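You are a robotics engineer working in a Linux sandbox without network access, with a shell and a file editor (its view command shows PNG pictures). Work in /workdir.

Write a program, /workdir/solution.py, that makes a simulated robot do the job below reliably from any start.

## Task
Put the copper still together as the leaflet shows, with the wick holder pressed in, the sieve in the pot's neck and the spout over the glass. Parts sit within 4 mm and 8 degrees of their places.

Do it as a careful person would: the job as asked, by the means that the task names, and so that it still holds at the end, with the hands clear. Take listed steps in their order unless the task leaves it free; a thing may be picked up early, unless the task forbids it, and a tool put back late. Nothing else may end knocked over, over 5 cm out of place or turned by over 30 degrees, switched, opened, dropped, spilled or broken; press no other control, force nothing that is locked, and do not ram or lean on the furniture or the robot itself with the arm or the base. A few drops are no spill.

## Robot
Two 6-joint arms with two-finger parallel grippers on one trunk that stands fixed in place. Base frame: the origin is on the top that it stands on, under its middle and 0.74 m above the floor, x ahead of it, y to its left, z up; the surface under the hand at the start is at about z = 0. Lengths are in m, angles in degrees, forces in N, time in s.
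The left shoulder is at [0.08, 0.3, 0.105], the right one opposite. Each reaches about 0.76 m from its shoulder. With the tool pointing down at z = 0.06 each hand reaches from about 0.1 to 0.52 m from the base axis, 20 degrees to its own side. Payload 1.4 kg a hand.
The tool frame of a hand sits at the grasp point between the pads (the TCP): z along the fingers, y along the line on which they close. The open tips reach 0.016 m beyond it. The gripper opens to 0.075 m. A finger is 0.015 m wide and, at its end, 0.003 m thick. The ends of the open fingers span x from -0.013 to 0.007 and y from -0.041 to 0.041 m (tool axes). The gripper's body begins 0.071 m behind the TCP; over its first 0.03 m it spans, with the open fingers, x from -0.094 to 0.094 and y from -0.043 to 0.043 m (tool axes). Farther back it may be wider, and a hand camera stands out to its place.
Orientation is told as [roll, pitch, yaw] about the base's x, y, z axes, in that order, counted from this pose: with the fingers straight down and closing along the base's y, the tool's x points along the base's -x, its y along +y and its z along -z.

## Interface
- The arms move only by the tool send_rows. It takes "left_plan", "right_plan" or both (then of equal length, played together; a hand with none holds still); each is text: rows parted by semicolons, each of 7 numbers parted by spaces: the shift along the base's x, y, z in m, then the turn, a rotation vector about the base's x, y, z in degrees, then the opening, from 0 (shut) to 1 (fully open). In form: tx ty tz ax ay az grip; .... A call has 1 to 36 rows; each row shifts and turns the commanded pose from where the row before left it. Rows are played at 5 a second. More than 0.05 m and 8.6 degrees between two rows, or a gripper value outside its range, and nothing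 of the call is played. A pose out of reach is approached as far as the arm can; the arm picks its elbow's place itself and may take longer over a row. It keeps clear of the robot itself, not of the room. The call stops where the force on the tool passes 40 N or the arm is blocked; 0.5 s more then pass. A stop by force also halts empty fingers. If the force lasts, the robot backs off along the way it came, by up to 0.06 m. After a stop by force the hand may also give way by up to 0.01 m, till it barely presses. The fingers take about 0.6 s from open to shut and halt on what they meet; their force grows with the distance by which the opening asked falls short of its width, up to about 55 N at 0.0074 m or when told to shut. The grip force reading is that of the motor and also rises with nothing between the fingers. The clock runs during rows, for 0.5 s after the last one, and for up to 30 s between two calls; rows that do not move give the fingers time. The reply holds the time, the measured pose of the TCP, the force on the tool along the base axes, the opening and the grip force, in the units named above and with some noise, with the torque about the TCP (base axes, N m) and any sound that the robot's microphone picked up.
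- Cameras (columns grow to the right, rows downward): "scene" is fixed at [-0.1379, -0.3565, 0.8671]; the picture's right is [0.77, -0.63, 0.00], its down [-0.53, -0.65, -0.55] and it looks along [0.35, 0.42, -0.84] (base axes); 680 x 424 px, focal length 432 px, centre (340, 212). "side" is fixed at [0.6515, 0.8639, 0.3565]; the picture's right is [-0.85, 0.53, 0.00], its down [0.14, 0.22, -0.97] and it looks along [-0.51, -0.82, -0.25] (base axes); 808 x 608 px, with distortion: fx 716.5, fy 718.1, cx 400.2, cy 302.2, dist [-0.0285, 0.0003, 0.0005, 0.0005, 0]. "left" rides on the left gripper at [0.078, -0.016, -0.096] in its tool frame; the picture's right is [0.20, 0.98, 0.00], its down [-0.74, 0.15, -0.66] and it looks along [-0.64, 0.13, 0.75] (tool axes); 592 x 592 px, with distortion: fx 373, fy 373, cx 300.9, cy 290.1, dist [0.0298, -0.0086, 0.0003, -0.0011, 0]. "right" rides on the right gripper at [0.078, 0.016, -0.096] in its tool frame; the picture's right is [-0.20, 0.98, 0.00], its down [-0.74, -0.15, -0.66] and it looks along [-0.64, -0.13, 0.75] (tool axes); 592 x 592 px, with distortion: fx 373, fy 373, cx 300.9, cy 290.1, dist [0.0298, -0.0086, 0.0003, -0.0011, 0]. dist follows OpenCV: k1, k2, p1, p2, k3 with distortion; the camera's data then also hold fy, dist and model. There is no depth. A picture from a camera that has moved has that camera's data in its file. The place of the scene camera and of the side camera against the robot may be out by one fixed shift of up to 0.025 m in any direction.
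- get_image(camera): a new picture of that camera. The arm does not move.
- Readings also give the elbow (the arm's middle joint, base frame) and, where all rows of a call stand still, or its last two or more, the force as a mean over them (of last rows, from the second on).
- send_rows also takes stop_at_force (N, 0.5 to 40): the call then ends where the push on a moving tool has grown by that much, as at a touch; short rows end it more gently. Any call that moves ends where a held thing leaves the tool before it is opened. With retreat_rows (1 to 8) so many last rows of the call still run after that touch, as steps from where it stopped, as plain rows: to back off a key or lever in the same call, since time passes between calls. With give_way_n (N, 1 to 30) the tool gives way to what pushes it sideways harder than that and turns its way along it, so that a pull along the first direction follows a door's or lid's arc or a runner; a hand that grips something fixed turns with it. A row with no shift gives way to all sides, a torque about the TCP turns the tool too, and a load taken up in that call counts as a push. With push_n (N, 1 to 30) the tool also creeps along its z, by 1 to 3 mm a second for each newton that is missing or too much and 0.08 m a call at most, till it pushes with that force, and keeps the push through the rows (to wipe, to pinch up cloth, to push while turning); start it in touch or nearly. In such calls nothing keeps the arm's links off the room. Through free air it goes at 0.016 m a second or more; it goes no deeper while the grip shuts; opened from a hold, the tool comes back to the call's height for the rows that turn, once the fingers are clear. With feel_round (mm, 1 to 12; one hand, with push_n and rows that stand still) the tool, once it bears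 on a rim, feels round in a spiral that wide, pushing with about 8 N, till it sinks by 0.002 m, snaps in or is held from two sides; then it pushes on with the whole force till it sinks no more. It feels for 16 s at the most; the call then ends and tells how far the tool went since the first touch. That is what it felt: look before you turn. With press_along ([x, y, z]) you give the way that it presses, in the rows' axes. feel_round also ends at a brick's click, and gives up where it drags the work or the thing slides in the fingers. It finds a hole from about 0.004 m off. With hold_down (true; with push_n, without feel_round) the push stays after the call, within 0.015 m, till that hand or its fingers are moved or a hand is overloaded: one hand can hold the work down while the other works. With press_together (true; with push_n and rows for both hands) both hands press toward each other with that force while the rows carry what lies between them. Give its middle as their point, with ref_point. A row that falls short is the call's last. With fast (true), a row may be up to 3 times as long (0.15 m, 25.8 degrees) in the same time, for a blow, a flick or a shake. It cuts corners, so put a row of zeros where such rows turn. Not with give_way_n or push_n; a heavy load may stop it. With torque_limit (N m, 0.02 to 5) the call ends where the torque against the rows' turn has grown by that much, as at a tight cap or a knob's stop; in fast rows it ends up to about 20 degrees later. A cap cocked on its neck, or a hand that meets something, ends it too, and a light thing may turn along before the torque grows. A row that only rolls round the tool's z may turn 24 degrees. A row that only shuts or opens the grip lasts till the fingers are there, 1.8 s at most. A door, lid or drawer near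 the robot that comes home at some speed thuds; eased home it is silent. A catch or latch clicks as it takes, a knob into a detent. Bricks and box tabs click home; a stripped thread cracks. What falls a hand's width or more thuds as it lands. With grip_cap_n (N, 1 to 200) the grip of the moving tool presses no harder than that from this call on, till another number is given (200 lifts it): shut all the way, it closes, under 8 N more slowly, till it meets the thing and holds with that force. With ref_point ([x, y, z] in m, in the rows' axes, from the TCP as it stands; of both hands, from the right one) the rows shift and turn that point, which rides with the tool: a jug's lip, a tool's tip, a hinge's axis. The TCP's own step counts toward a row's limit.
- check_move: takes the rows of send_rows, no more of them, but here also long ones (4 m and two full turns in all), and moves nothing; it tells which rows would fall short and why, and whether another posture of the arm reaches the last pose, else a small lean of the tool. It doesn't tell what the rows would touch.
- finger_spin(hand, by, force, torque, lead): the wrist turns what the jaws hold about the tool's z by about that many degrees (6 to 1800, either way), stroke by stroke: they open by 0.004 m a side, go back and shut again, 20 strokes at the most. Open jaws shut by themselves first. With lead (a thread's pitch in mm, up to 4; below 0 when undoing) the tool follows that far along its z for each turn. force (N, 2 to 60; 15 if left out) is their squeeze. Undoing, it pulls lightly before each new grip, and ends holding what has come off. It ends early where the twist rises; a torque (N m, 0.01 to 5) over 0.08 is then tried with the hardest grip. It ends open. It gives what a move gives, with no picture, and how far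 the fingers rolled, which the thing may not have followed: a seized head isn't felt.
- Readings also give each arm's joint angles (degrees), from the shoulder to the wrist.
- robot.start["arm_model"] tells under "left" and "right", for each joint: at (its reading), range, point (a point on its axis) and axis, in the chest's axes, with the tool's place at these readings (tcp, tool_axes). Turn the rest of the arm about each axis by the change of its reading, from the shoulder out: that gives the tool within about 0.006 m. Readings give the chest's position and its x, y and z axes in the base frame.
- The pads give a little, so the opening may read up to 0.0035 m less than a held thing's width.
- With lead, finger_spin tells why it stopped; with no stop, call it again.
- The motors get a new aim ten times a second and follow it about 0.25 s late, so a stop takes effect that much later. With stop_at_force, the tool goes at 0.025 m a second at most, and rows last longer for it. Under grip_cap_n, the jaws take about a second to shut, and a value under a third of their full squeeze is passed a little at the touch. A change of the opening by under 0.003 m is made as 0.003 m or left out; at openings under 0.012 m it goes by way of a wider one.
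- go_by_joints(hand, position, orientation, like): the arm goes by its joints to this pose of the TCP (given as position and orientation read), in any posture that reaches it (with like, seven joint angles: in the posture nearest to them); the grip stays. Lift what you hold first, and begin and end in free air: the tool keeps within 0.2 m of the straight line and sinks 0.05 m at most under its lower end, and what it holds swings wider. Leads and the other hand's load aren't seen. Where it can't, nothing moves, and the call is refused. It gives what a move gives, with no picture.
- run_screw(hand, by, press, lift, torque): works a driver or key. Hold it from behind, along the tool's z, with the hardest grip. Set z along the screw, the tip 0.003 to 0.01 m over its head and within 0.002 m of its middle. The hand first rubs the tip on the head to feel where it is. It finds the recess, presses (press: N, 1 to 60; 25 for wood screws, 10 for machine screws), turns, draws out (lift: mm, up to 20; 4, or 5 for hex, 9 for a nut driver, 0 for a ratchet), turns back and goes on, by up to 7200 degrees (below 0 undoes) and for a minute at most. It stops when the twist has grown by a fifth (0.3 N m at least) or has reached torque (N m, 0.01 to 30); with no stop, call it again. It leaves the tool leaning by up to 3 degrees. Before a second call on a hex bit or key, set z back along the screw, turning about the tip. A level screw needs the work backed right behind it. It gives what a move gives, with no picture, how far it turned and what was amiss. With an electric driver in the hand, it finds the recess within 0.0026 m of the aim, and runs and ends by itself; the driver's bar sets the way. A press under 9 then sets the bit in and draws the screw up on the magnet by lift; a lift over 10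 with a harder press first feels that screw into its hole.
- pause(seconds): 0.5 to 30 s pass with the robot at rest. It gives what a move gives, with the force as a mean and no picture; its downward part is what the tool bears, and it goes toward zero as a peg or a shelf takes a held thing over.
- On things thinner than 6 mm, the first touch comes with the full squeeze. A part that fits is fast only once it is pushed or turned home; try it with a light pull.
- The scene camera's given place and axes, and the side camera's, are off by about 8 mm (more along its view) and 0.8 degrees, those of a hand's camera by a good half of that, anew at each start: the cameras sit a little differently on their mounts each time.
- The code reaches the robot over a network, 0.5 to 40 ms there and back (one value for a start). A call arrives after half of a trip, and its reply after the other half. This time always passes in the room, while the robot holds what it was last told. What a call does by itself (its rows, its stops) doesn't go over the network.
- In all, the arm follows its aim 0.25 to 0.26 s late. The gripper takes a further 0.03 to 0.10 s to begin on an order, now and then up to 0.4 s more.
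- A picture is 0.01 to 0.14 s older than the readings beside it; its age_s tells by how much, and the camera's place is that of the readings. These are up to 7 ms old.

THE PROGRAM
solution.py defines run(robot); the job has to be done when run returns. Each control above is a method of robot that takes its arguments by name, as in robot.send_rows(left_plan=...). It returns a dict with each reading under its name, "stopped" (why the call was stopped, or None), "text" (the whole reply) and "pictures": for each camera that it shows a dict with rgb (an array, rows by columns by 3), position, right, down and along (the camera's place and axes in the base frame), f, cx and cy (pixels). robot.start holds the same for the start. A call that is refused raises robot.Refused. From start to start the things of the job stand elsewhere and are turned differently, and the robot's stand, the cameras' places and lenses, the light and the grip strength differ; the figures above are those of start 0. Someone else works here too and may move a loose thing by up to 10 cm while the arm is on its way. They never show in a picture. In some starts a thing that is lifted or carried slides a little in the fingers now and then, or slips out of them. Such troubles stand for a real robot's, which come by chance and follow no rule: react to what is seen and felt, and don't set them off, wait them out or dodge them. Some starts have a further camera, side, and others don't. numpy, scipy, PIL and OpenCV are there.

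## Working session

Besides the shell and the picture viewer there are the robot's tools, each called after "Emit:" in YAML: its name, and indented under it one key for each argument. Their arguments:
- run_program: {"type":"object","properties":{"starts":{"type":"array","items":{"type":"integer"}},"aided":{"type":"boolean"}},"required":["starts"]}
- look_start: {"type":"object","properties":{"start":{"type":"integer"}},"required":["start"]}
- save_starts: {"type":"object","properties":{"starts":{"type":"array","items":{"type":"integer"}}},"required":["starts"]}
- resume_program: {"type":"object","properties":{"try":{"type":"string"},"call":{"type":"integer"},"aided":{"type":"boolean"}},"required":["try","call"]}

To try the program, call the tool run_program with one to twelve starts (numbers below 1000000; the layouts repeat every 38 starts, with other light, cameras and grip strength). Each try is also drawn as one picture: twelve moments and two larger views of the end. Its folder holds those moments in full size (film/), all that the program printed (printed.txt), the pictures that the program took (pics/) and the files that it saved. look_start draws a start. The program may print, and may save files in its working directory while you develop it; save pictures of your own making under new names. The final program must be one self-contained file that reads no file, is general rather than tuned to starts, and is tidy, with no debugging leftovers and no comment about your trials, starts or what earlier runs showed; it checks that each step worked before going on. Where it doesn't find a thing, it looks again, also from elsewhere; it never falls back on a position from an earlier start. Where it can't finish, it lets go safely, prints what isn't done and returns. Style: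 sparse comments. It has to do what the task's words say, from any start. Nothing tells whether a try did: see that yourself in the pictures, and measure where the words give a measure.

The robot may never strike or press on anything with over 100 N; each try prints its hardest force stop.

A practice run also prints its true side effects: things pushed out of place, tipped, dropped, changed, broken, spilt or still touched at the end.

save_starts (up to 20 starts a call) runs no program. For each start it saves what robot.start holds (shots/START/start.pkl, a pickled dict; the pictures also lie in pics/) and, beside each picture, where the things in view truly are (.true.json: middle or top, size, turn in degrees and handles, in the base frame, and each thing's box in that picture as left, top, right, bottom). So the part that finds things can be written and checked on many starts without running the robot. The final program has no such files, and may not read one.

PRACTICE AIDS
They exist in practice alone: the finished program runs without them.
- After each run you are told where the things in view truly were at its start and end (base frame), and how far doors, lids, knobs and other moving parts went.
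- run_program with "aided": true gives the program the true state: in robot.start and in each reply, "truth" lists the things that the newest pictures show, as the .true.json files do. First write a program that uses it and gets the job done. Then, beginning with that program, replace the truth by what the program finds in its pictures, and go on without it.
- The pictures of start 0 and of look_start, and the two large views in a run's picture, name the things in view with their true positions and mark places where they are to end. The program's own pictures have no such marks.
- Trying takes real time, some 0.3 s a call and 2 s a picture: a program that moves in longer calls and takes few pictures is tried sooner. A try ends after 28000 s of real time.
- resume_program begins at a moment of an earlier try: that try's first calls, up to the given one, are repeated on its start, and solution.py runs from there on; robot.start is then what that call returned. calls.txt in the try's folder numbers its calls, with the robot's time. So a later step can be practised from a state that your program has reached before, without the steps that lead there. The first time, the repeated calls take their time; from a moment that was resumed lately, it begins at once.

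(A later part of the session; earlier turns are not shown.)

```bash
cd /workdir; cat src/d_world.py src/c_models.py
```

```text
from c_models import *


# ---------------------------------------------------------------- the robot's body

def balls_of(*rows):
    return np.array([ball for row in rows for ball in row], float) * MM


LINK_BALLS = [
    balls_of([(0, 0, z, 36) for z in (70, 115, 160, 205)], [(0, 0, 264, 48)]),
    balls_of([(-35, 0, 15, 42), (-60, 0, 55, 36), (-60, 0, 245, 42)], [(-60, 0, z, 32) for z in (95, 130, 165, 200)]),
    balls_of([(0, 0, 40, 38), (-48, 0, 74, 44), (0, 0, 74, 38)]),
    balls_of([(-44, 0, -115, 33), (-44, 0, -148, 33)],
             [(x, y, -83, 19) for x in (-84, -58, -32, -6) for y in (-30, 0, 30)])]
CAMERA_BALLS = balls_of([(0, -8, -130, 12), (25, -11, -125, 10), (50, -14, -119, 10), (86, -18, -107, 14)],
                        [(*apply(mount('left'), MM * np.array([x, y, z - 13.5])) / MM, 7)
                         for x in (-7.5, 7.5) for y in (-7.5, 7.5) for z in (-7.5, 7.5)])
FINGER_BALLS = balls_of(*([(x, r, z, r) for x in xs] for z, r, xs in (
    (14, 2.3, (-3, 4)), (7, 2.5, (-9, -2, 5)), (0, 3, (-13, -4, 5)), (-8, 3.7, (-18, -7, 4)), (-17, 5, (-23, -10, 3)),
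    (-29, 7.5, (-30, -14, 2)), (-44, 10.5, (-37, -18, 0)), (-63, 12, (-84, -67, -50, -33, -16, 0)))))
FOOT_BALLS = balls_of([(0, 0, -75, 45), (0, 0, -35, 45), (0, 0, 0, 62)])
MAST_BALLS = balls_of([(0, 0, 25, 60), (0, 0, 70, 50), (-60, 0, 780, 130)],
                      [(-170 * t, 0, 100 + 500 * t, 28) for t in np.linspace(0, 1, 14)])
PADS = 5 * MM * UP
PLATE = Shape(box((-36, 36), (-100, 100), (0, 8)))
ARM_UNITS = np.repeat([DEG, DEG, MM, DEG, MM, DEG, MM, DEG], 3)
ARM_BIAS = ARM_UNITS * [0, 0.5, 0, 0.4, 0, 0, 0, 1, -2, 0, 0, 0, 1, 0, -3.5, 0, -0.9, 0, 0, 0, 0, 0, 0, 0]
ARM_DOUBT = ARM_UNITS * np.r_[0.5, 0.6, 0.6, 2.3, 1.7, 2.3, 3, 3, 5, 0.4, 0.5, 0.5, 10, 3, 3, 0.3, 0.4, 0.2, [0.6] * 3, [0.12] * 3]


class Arm:
    """An arm: its motor angles, and the errors of its joints, camera, foot and present posture."""

    def __init__(self, hand):
        self.hand, self.error = hand, ARM_BIAS
        self.q, self.gap, self.load = np.zeros(6), FULL, None

    def base(self, error):
        return shift(foot(self.hand)) @ small(error[..., 12:18])

    def frames(self, q=None, error=None):
        error = self.error if error is None else error
        *rest, tool = (self.base(error) @ T for T in links((self.q if q is None else q) + error[..., :6]))
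        return *rest, tool @ small(error[..., 18:])

    def tool(self, q=None, error=None):
        return self.frames(q, error)[-1]

    def lens(self, error=None):
        return mount(self.hand) @ small((self.error if error is None else error)[..., 6:12])

    def solve(self, T):
        return joints(inv(self.base(self.error)) @ T @ inv(small(self.error[18:]))) - self.error[:6]

    def hand_balls(self, gap):
        finger = FINGER_BALLS + [0, gap / 2, 0, 0]
        return np.r_[LINK_BALLS[3], CAMERA_BALLS * [1, SIDE[self.hand], 1, 1], finger, finger * [1, -1, 1, 1]]

    def balls(self, q, gap, extra=np.zeros((0, 4))):
        sets = [*LINK_BALLS[:3], np.r_[self.hand_balls(gap), extra]]
        points = np.concatenate([apply(T, b[:, :3]) for T, b in zip(self.frames(q), sets)], -2)
        return points, np.concatenate(sets)[:, 3]

    def height(self, q):
        points, radii = self.balls(q, self.gap)
        return (points[..., 2] - radii)[..., len(LINK_BALLS[0]):].min(-1)


# ---------------------------------------------------------------- the scene

def block(xs, ys, zs):
    return Shape(box(*(np.array(span) / MM for span in (xs, ys, zs))))


LEAFLET_ROOM = Shape(Hull([(x, y, z) for x in (-214, 214) for y, z in ((-102, 0), (48, 268), (100, 268), (100, 0))], ''))
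ROUND_TABLE = [block((-1.5, -0.66), (-1, 1), (0, 0.35)), block((0.85, 1.5), (-1, 1), (0, 0.35)),
               block((-1.5, 1.5), (0.39, 1), (0, 1))]
BEYOND_SHOULDERS = [block((-1, 1), (0.53, 1.5), (0, 0.3)), block((-1, 1), (-1.5, -0.53), (0, 0.3))]
AHEAD = Shape(Hull([(x, y, z) for y in (-900, 900) for x, z in ((390, 0), (540, 270), (900, 270), (900, 0))], ''),
              box((590, 900), (-900, 900), (0, 1000)))


def separation(a, ra, b, rb):
    """The least gap between two sets of balls, for each row of the first."""
    square = dot(a, a)[..., None] + dot(b, b)[..., None, :] - 2 * a @ b.swapaxes(-1, -2)
    return (np.sqrt(np.maximum(square, 0)) - ra[:, None] - rb).min((-1, -2))


class World:
    """Where everything is thought to be. A held thing's pose is kept in the frame of the tool."""

    def __init__(self):
        self.arms = {hand: Arm(hand) for hand in SIDE}
        self.poses, self.proof, self.last_seen, self.clues, self.rested, self.spout_seen = {}, {}, {}, {}, {}, False
        sizes = {**dict.fromkeys(SIDE, 24), **dict.fromkeys(SHAPES, 6)}
        ends = np.cumsum(list(sizes.values()))
        self.slots = {key: np.arange(end - size, end) for (key, size), end in zip(sizes.items(), ends)}
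        self.cov = np.diag(np.r_[ARM_DOUBT, ARM_DOUBT, np.ones(6 * len(SHAPES))] ** 2)

    def holder(self, name):
        return next((arm for arm in self.arms.values() if arm.load == name), None)

    def other(self, arm):
        return next(a for a in self.arms.values() if a is not arm)

    def where(self, name):
        arm = self.holder(name)
        return arm.tool() @ self.poses[name] if arm else self.poses[name]

    def centre(self, name):
        return apply(self.where(name), SHAPES[name].centre)

    def put(self, name, T, doubt, proof=0):
        slot = self.slots[name]
        self.poses[name], self.proof[name] = T, proof
        self.cov[slot], self.cov[:, slot] = 0, 0
        self.cov[slot, slot] = np.square(doubt)

    def forget(self, name):
        self.last_seen[name] = self.centre(name)
        del self.poses[name], self.proof[name]
        for arm in self.arms.values():
            arm.load = None if arm.load == name else arm.load

    def assume(self, name, T, doubt):
        """Takes it as a measurement that the thing stands at T."""
        slot = self.slots[name]
        gain = self.cov[:, slot] @ np.linalg.inv(self.cov[self.block(name)] + np.diag(np.square(doubt)))
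        self.restore(self.state(), gain @ offset(self.poses[name], T))
        self.cov = self.cov - gain @ self.cov[slot]

    def cruise(self):
        """The height above which no loose or unknown thing can be in the way."""
        return 0.11 if {*FIXTURES, 'pipe'} <= set(self.poses) else 0.165

    def on_table(self, points, margin=0.0):
        if 'board' not in self.poses:
            return (abs(points[..., :2] - [0.33, 0]) < [0.3 + margin, 0.55 + margin]).all(-1)
        return (abs(apply(inv(self.poses['board']), points)[..., :2] - [0.055, 0]) < [0.56 + margin, 0.3 + margin]).all(-1)

    def loosen(self, key, doubt):
        slot = self.slots[key][-len(doubt):]
        self.cov[slot, slot] += np.square(doubt)

    def block(self, name):
        return np.ix_(self.slots[name], self.slots[name])

    def shake(self, name, modes):
        """Adds doubt as to the thing's pose: it may have made any of these steps."""
        self.cov[self.block(name)] += modes.T @ modes

    def state(self):
        return {hand: arm.error for hand, arm in self.arms.items()}, dict(self.poses)

    def restore(self, state, step=None):
        """Goes back to an earlier state, changed by a step."""
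        step = np.zeros(len(self.cov)) if step is None else step
        for hand, error in state[0].items():
            self.arms[hand].error = error + step[self.slots[hand]]
        self.poses = {name: nudge(T, step[self.slots[name]]) if step[self.slots[name]].any() else T
                      for name, T in state[1].items()}

    def move(self, arm, q, gap):
        """Takes new readings. What was known of the error of the old posture fades."""
        kept, slot = np.exp(-travel(q, arm.q) / 0.15), self.slots[arm.hand][18:]
        arm.q, arm.gap, arm.error = q, gap, arm.error * np.repeat([1, kept], [18, 6])
        self.cov[slot] *= kept
        self.cov[:, slot] *= kept
        self.loosen(arm.hand, ARM_DOUBT[18:] * np.sqrt(1 - kept ** 2))

    def obstacles(self, without):
        found = [(LEAFLET_ROOM if name == 'leaflet' else SHAPES[name], self.where(name))
                 for name in self.poses if name not in without]
        found += [(PLATE, shift(foot(hand) * [1, 1, 0])) for hand in SIDE]
        if 'board' in self.poses:
            found += [(shape, self.poses['board']) for shape in ROUND_TABLE]
        else:
            found += [(shape, np.eye(4)) for shape in BEYOND_SHOULDERS]
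        return found if 'leaflet' in self.poses else found + [(AHEAD, np.eye(4))]

    def gaps(self, points, radii, without=(), table=True):
        """The distance of each ball from the table and the things on it."""
        flat, r = points.reshape(-1, 3), np.broadcast_to(radii, points.shape[:-1]).ravel()
        gap = np.minimum(flat[:, 2] - r + (0 if table else 1), FAR)
        for shape, T in self.obstacles(without):
            centre, half = apply(T, shape.centre), abs(T[:3, :3]) @ (shape.high - shape.low) / 2
            near = np.flatnonzero(abs(flat[:, 2] - centre[2]) < half[2] + r + gap)
            for k in (1, 0):
                near = near[abs(flat[near, k] - centre[k]) < half[k] + r[near] + gap[near]]
            if len(near):
                gap[near] = np.minimum(gap[near], shape.distance(apply(inv(T), flat[near])) - r[near])
        return gap.reshape(points.shape[:-1])

    def clearance(self, *how, **more):
        return self.clearances(*how, **more).min(1)

    def clearances(self, arm, q, gap, without=(), load=None, alone=False, tips=1.0):
        """How far the arm keeps from the room and from the robot in each posture. A load is a name and its pose in the tool."""
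        extra = np.zeros((0, 4))
        if load:
            extra = SHAPES[load[0]].balls
            extra, without = np.c_[apply(load[1], extra[:, :3]), extra[:, 3]], (*without, load[0])
        points, radii = arm.balls(q, gap, extra)
        upper, hand = len(LINK_BALLS[0]), sum(map(len, LINK_BALLS[:3]))
        best = (self.gaps(points[:, upper:], radii[upper:], without) * np.where(radii[upper:] < 6 * MM, tips, 1)).min(1)
        other = self.other(arm)
        fixed = [MAST_BALLS, FOOT_BALLS + [*foot(other.hand), 0]]
        if not alone:
            fixed.append(np.column_stack(other.balls(other.q, other.gap))[:hand + len(LINK_BALLS[3]) + 4])
            fixed.append([[*other.tool()[:3, 3], 0.05]])
        fixed, own = np.concatenate(fixed), FOOT_BALLS + [*foot(arm.hand), 0]
        some = np.flatnonzero((radii > 0.01) | (np.arange(len(radii)) % 5 == 0))
        far = some[some >= hand]
        body = np.minimum(separation(points[:, some], radii[some], fixed[:, :3], fixed[:, 3]),
                          separation(points[:, far], radii[far], own[:, :3], own[:, 3]))
        body = np.minimum(body, separation(points[:, far], radii[far], points[:, :upper], radii[:upper]))
        return np.c_[best, 1.5 * (body - 0.01)]

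    def cast(self, eye, rays, without=()):
        """Distance and class of what each ray meets first."""
        best, kind = np.full(len(rays), np.inf), np.zeros(len(rays), int)
        bodies = [(SHAPES[name], self.where(name)) for name in self.poses if name not in without]
        for arm in self.arms.values():
            bodies += [(PALM, arm.tool()), *((FINGER, T) for T in fingers(arm.tool(), arm.gap))]
        for shape, T in bodies:
            c = apply(T, shape.centre) - eye
            mid = rays @ c
            near = np.flatnonzero((c @ c - mid * mid < shape.radius ** 2) & (mid > -shape.radius))
            if len(near):
                t, face = shape.cast(T, eye, rays[near])
                nearer = t < best[near]
                best[near[nearer]], kind[near[nearer]] = t[nearer], face[nearer]
        return best, kind

    def behind_robot(self, arm, eye, rays, reach):
        """Which rays meet the mast, a foot or the other arm within their reach."""
        other = self.other(arm)
        balls = np.r_[np.column_stack(other.balls(other.q, other.gap))[:sum(map(len, LINK_BALLS)) + 4], MAST_BALLS,
                      np.column_stack(arm.balls(arm.q, arm.gap))[:len(LINK_BALLS[0])],
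                      np.concatenate([FOOT_BALLS + [*foot(hand), 0] for hand in SIDE])]
        c = balls[:, :3] - eye
        mid = rays @ c.T
        return ((mid > 0) & (mid < reach[:, None]) & (dot(c, c) - mid * mid < (balls[:, 3] + 4 * MM) ** 2)).any(1)


def about_pads(T, shifts, turns):
    """Steps for a held thing at T: these shifts, and these turns about the middle of the pads."""
    return np.r_[np.c_[shifts, 0 * shifts], np.c_[np.cross(turns, T[:3, 3] - PADS), turns]]


def wobble(T, tool, size):
    """How a held thing may move between the pads: chiefly by sliding down and by swinging."""
    slides = np.r_[0.25 * MM * np.eye(3), 1.5 * MM * tool[2:3, :3] * [1, 0, 1]]
    return size * about_pads(T, slides, DEG * np.diag([1.2, 2, 1.2]))


def fingers(tool, gap):
    return [tool @ shift([0, s * gap / 2, 0]) @ np.diag([1.0, s, 1, 1]) for s in (1, -1)]


# ---------------------------------------------------------------- paths

LEVER = np.array([0.45, 0.45, 0.35, 0.25, 0.2, 0.12])


def travel(a, b):
    return norm((a - b) * LEVER)


def grow(arm, ends, passable, rounds, rng):
    """Grows a tree of postures from either end till they meet. Returns the postures between the ends, or None."""
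    nodes, parents, sides = ends, np.array([-1, -1]), np.array([0, 1])
    for k in range(2 * rounds):
        mine, others, count = np.flatnonzero(sides == k % 2), np.flatnonzero(sides != k % 2), 48
        near, far = nodes[rng.choice(mine, count)], nodes[rng.choice(others, count)]
        wander = near + rng.uniform(0, 1, (count, 1)) ** 2 * (far - near) + rng.normal(0, 0.35, near.shape)
        moved = rng.normal(0, 1, (count, 6)) * [0.04, 0.04, 0.04, 0, 0, 0.4] + [0, 0, 0.04, 0, 0, 0]
        aims = np.where(rng.random((count, 1)) < 0.5, wander, arm.solve(nudge(arm.tool(near), moved)))
        origin = mine[travel(aims[:, None], nodes[mine]).argmin(1)]
        share = np.minimum(rng.uniform(0.02, 0.14, count) / (travel(aims, nodes[origin]) + 1e-9), 1)
        aims = nodes[origin] + share[:, None] * (aims - nodes[origin])
        ok = passable(nodes[origin], aims)
        new = len(nodes) + np.arange(ok.sum())
        nodes, parents, sides = np.r_[nodes, aims[ok]], np.r_[parents, origin[ok]], np.r_[sides, 0 * new + k % 2]
        if not len(new):
            continue
        length = travel(nodes[new, None], nodes[others]) * rng.uniform(1, 1.3, (len(new), len(others)))
        order = np.argsort(length.min(1))[:8]
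        pairs = np.c_[new[order], others[length.argmin(1)[order]]]
        for pair in pairs[passable(*nodes[pairs.T])][:1]:
            chains = [[i] for i in pair]
            for chain in chains:
                while parents[chain[-1]] > 1:
                    chain.append(parents[chain[-1]])
            return nodes[chains[0] + chains[1]]
    return None


def route(world, arm, goal, gap, rng):
    """Postures that lead to the goal with as wide a berth as can be had, or None. A load stays low and over the table."""
    load = (arm.load, world.poses[arm.load]) if arm.load else None
    ends = np.array([arm.q, goal])
    at_ends, room_at_ends, low_at_ends = world.clearances(arm, ends, gap, load=load), room(ends), arm.height(ends)
    carried = arm.tool(ends) @ load[1] if load else None
    if at_ends[1, 0] < min(at_ends[0, 0], -3 * MM):
        return None

    def free(q):
        away = slope * travel(q[:, None], ends)
        ok = room(q) > min(room_at_ends.min() - 0.01, 0.03)
        ok &= arm.height(q) > np.minimum((low_at_ends - 5 * MM + 2 * away).min(1), cruise)
        if load:
            T = arm.tool(q) @ load[1]
            ok &= (tilt(T) < tilt(carried).max() + 0.6 * licence) & (T[:, 2, 3] < carried[:, 2, 3].max() + 0.1 * licence)
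            ok &= world.on_table(T[:, :3, 3], 0.03 * (licence - 1)) | (away.min(1) < 0.05 * slope * licence)
        if ok.any():
            least = np.minimum((at_ends - 2 * MM + away[ok, :, None]).min(1), berth)
            ok[ok] = (world.clearances(arm, q[ok], gap, load=load) > least).all(1)
        return ok

    def passable(a, b):
        run, u = spread(travel(a, b) / 0.01)
        u += 0.5 / np.bincount(run)[run]
        ok = np.ones(len(a), bool)
        for first in (0, 2, 1, 3):
            some = np.flatnonzero(ok[run] & (np.arange(len(run)) % 4 == first))
            if len(some):
                ok[run[some[~free(a[run[some]] + (b - a)[run[some]] * u[some, None])]]] = False
        return ok

    for berth, slope, licence, rounds in ((0.035, 0.15, 1, 6), (0.025, 0.12, 1, 10), (0.018, 0.08, 2, 15), (0.012, 0.05, 3, 25),
                                          (0.008, 0.03, 9, 50)):
        cruise = 0 if len(world.poses) == len(SHAPES) and (load or berth < 0.02) else world.cruise()
        if passable(ends[:1], ends[1:])[0]:
            return [goal]
        between = grow(arm, ends, passable, rounds, rng)
        if between is not None:
            nodes = np.r_[ends, between]
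            i, j = np.triu_indices(len(nodes), 1)
            cost = np.zeros((len(nodes),) * 2)
            cost[i, j] = (travel(nodes[i], nodes[j]) + 0.05) * passable(nodes[i], nodes[j])
            before, path = dijkstra(cost, directed=False, indices=1, return_predecessors=True)[1], [0]
            while path[-1] > -1 and path[-1] != 1:
                path.append(before[path[-1]])
            if path[-1] == 1:
                return list(nodes[path[1:]])
    return None


# ---------------------------------------------------------------- places to look from

def choose_view(world, arm, points, weights, spans, rng):
    """The posture from which the camera sees most of the weighted points at about their distances, and its worth."""
    count, other = 6000, world.other(arm)
    picks = rng.choice(len(points), count, p=weights / weights.sum())
    bearing = np.arctan2(*(points[picks] - foot(arm.hand))[:, 1::-1].T)
    turn, pitch, roll = (rng.normal(0, 1, (3, count)).T * [0.7, 0.45, 0.9] + [0, 0.4, 0]).T
    camera = spin(2, bearing + turn) @ spin(1, -pitch) @ pose(DOWN) @ spin(2, roll) @ arm.lens()
    sight = unit(np.c_[rng.uniform(-0.25, 0.25, count), rng.uniform(-0.45, -0.25, count), np.ones(count)])
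    sight = (camera[:, :3, :3] @ sight[..., None])[..., 0]
    camera[:, :3, 3] = points[picks] - sight * (spans[picks] * rng.uniform(0.7, 1.4, count))[:, None]
    q = arm.solve(camera @ inv(arm.lens()))
    q = q[(room(q) > 0.06) & (sight[:, 2] < -0.2)][:1200]
    q = q[arm.height(q) > world.cruise() + 5 * MM][:400]
    if not len(q):
        return 0, None
    cameras = arm.tool(q) @ arm.lens()
    shown = quality(cameras, points, spans)
    if other.load:
        lines = unit(points - (other.tool() @ other.lens())[:3, 3])
        shown *= 1.1 - dot(unit(points - cameras[:, None, :3, 3]), lines) ** 2
    price = 1 + 0.7 * travel(q, arm.q)
    order = np.argsort(-(shown @ weights) / price)[:200]
    order = order[(world.clearances(arm, q[order], arm.gap) > [0.03, 0.07 if other.load else 0.03]).all(1)][:12]
    best, now = (0, None), arm.q
    for k in order:
        some = np.flatnonzero(shown[k])
        arm.q = q[k]
        open_view = unhidden(world, arm, cameras[k, :3, 3], points[some])
        arm.q = now
        best = max(best, ((shown[k] * weights)[some] @ open_view / price[k], q[k]), key=lambda pair: pair[0])
    return best


def quality(cameras, points, spans):
    """How well each camera shows each point, from 0 to 1, if nothing stands between."""
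    v = apply(inv(cameras), points)
    reach, drop = norm(v), cameras[..., 2, 3:] - points[:, 2]
    x, y = np.moveaxis(v[..., :2] / np.maximum(v[..., 2:], MM), -1, 0)
    inside = np.clip(np.minimum(0.76 - abs(x), np.minimum(y + 0.74, -0.02 - y)) / 0.15, 0, 1)
    return inside * np.clip(2 - reach / spans, 0, 1) * np.clip(0.25 + drop / reach, 0, 1)


def unhidden(world, arm, eye, points, without=()):
    rays, reach = unit(points - eye), norm(points - eye)
    return (world.cast(eye, rays, without)[0] > reach - 6 * MM) & ~world.behind_robot(arm, eye, rays, reach)
from b_geom import *


# ---------------------------------------------------------------- the kit (mm)

def ring(inner, outer, low, high, bevel, label, **more):
    return Lathe([(inner, low, label), (outer, low), (outer, high), (inner + bevel, high), (inner, high - bevel),
                  (inner, low)], **more)


def post(radius, low, high, label, at):
    return Lathe([(0, low, label), (radius, low), (radius, high), (0, high)], at=at)


def helix():
    turn = np.linspace(270, 1440, 80) * DEG
    return np.r_[bezier([(0, 0, 33.5), (-16.8, -3.4, 36.5), (-15.7, -23.9, 38.3), (0, -21.9, 40)], 14)[:-1],
                 np.c_[21.9 * np.cos(turn), 21.9 * np.sin(turn), 29.14 + 2.305 * turn],
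                 bezier([(21.9, 0, 87.1), (23.7, 13.9, 88.5), (3.3, 17.3, 91), (0, 0, 91.8)], 14)[1:]]


def finger():
    tip = [(x, y, z) for x, z, thick in ((-5, 15.5, 2.3), (6.1, 15.5, 2.3), (6.4, 12.9, 2.8)) for y in (0, thick)]
    mid = [(-27.9, 0, -16.6), (7.9, 0, -16.6), (-27.9, 6.6, -16.6), (8.5, 6.6, -16.6)]
    top = [(x, y, -58) for x in (-55.8, 10.7) for y in (0, 21.9)]
    root = [(x, y, -71) for x in (-100, 10.7) for y in (0, 21.9)]
    return Shape(Hull(tip + mid, 'hand'), Hull(mid + top, 'hand'), Hull(top + root, 'hand'))


LEGS = [(43 * np.cos(a * DEG), 43 * np.sin(a * DEG), 0) for a in (90, 210, 330)]
SHAPES = {
    'board': Shape(
        box((-64.4, 230), (-64.6, 64.6), (0, 20), 'board'),
        ring(24.6, 28, 20, 27, 1.1, 'board ring'),
        ring(20.7, 24.1, 20, 25, 1.1, 'board ring', at=(196, 0, 0)),
        *(ring(4.3, 7.9, 20, 32, 1.1, 'board socket', at=at) for at in LEGS),
        ring(36.5, 41.1, 70, 84, 1.5, 'board rim', at=(130, 0, 0), notch=8),
        Lathe([(0, 20, 'board stand'), (35.9, 20), (25.4, 25.5), (25.4, 57), (32, 64.9), (41, 64.9), (41, 70), (0, 70)],
              at=(130, 0, 0)),
        box((280.2, 480.6), (-77.5, -33.1), (0, 20), 'board strip'),
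        box((275.6, 445.8), (122, 158.2), (0, 7.8), 'board rack'),
        post(13, 7.8, 104, 'board rack', (295.7, 140.1, 0)), post(13, 7.8, 22, 'board rack', (425.7, 140.1, 0))),
    'leaflet': Shape(
        Hull([(x, y, z) for x in (-210.4, 210.4) for y, z in ((-96.7, 4.5), (50.4, 259.7), (53, 258.3), (-94, 0))],
             'leaflet')),
    'burner': Shape(Lathe(
        [(0, 0, 'burner'), (23, 0), (23.9, 1), (23.9, 18.8, 'burner top'), (12.1, 30), (8.1, 30), (7.3, 29.2),
         (7.3, 18.4), (0, 18.4)])),
    'wick': Shape(Lathe(
        [(0, 0, 'wick plug'), (5.5, 0), (6.6, 1.1), (6.7, 9.2, 'wick'), (11, 9.2), (11, 20.8),
         (3, 20.8, 'wick tip'), (3.1, 28.1), (0, 28.1)])),
    'trivet': Shape(
        ring(37.7, 47.9, 58.1, 67.9, 1.5, 'trivet'),
        *(Lathe([(0, 0, 'trivet leg'), (2.6, 0), (3.6, 1), (3.6, 58.1), (0, 58.1)], at=at) for at in LEGS)),
    'pot': Shape(Lathe(
        [(0, 0, 'pot'), (34.6, 0), (35.6, 1), (35.6, 7.7), (43.2, 7.7), (47, 16), (49.2, 24), (50, 32), (48.9, 40),
         (46.3, 48), (41.6, 56), (33.8, 63), (24, 70, 'pot neck'), (24, 89.9), (21.9, 89.9), (20.7, 88.6, 'pot inside'),
         (20.7, 71), (17, 71), (17, 70), (40, 40), (33, 5), (0, 5)])),
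    'sieve': Shape(Lathe(
        [(0, 0, 'sieve'), (19.8, 0), (19.8, 2.5), (2.6, 2.5, 'sieve knob'), (2.6, 20), (6.1, 22.5), (6.3, 34.2),
         (5, 36.5), (0, 36.5)])),
    'column': Shape(Lathe(
        [(17, 0, 'column foot'), (19.3, 0), (20.1, 0.8), (20.1, 11.6, 'column'), (23.9, 11.6), (23.9, 29.5),
         (24.1, 29.5), (24.1, 36.8), (23.9, 36.8), (23.9, 56.8), (22, 56.8), (20.7, 55.4, 'column inside'), (20.7, 15.6),
         (17, 15.6), (17, 0)])),
    'dome': Shape(Lathe(
        [(0, 0, 'dome foot'), (19, 0), (19.9, 0.9), (19.9, 11.8), (23.8, 11.8, 'dome'), (27.2, 18), (29, 24), (29.4, 30),
         (28.3, 36.5), (24.3, 44), (17.4, 50), (11.6, 56), (9.5, 60.2, 'dome neck'), (9.5, 74), (7.4, 74), (5.5, 72.1),
         (5.5, 60), (0, 60)])),
    'glass': Shape(Lathe(
        [(0, 0, 'glass'), (19.3, 0), (20.1, 40), (17, 40, 'glass inside'), (17, 6), (0, 6)])),
    'pail': Shape(
        Lathe([(0, 0, 'pail'), (34.5, 0), (35.5, 1), (35.5, 85.3), (37.5, 86.9), (37.5, 89.7), (33.6, 89.7, 'pail inside'),
               (33.6, 2.5), (12, 2.5), (12, 33), (9.8, 33), (5.7, 22), (5.7, 2.5), (0, 2.5)]),
        Tube([(34, 0, 11.5), (54.4, 0, 9.3), (59.9, 0, 4)], 6.2, 'pail spout')),
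    'coil': Shape(
        Lathe([(0, 0, 'coil stem'), (4, 0), (5, 1), (5, 33.3), (0, 33.3)]),
        Tube(helix(), 6.85, 'coil'),
        Lathe([(0, 90.8, 'coil cup'), (4.7, 90.8), (9, 99.3), (9, 116.3), (10.7, 122), (8.9, 122), (5.5, 117.7),
               (5.5, 105), (0, 105)])),
    'pipe': Shape(
        Lathe([(0, 81.2, 'pipe end'), (4, 81.2), (5, 82.2), (5, 93.2), (10.3, 93.2), (10.3, 95.5), (6.1, 98.7, 'pipe well'),
               (6.1, 132.7), (3.7, 132.7), (2.8, 131.8), (2.8, 112), (0, 112)]),
        Lathe([(0, 0, 'pipe end'), (4, 0), (5, 1), (5, 11.8), (10.3, 11.8), (10.3, 14.1), (6.1, 17.3), (0, 17.3)],
              at=(130, 0, 0)),
        Tube(bezier([(0, 0, 98.8), (38.4, 0, 133.7), (139.4, 0, 127.8), (130, 0, 20.3)], 40), 9.6, 'pipe')),
    'thermometer': Shape(Lathe(
        [(0, 0, 'thermometer stem'), (2, 0), (2.4, 0.5), (2.4, 16.1, 'thermometer'), (14.9, 19), (14.9, 30.4),
         (14.1, 30.4, 'thermometer dial'), (0, 30.4)])),
}
FIXTURES, PARTS = list(SHAPES)[:2], list(SHAPES)[2:]
FINGER, PALM = finger(), Shape(box((-100, 12), (-43, 43), (-95, -68), 'hand'))
LABELS = ['', 'hand', *dict.fromkeys(label for shape in SHAPES.values() for s in shape.solids for label in s.labels)]
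OWNER = np.array([list(SHAPES).index(label.split()[0]) if k > 1 else -1 for k, label in enumerate(LABELS)])
```

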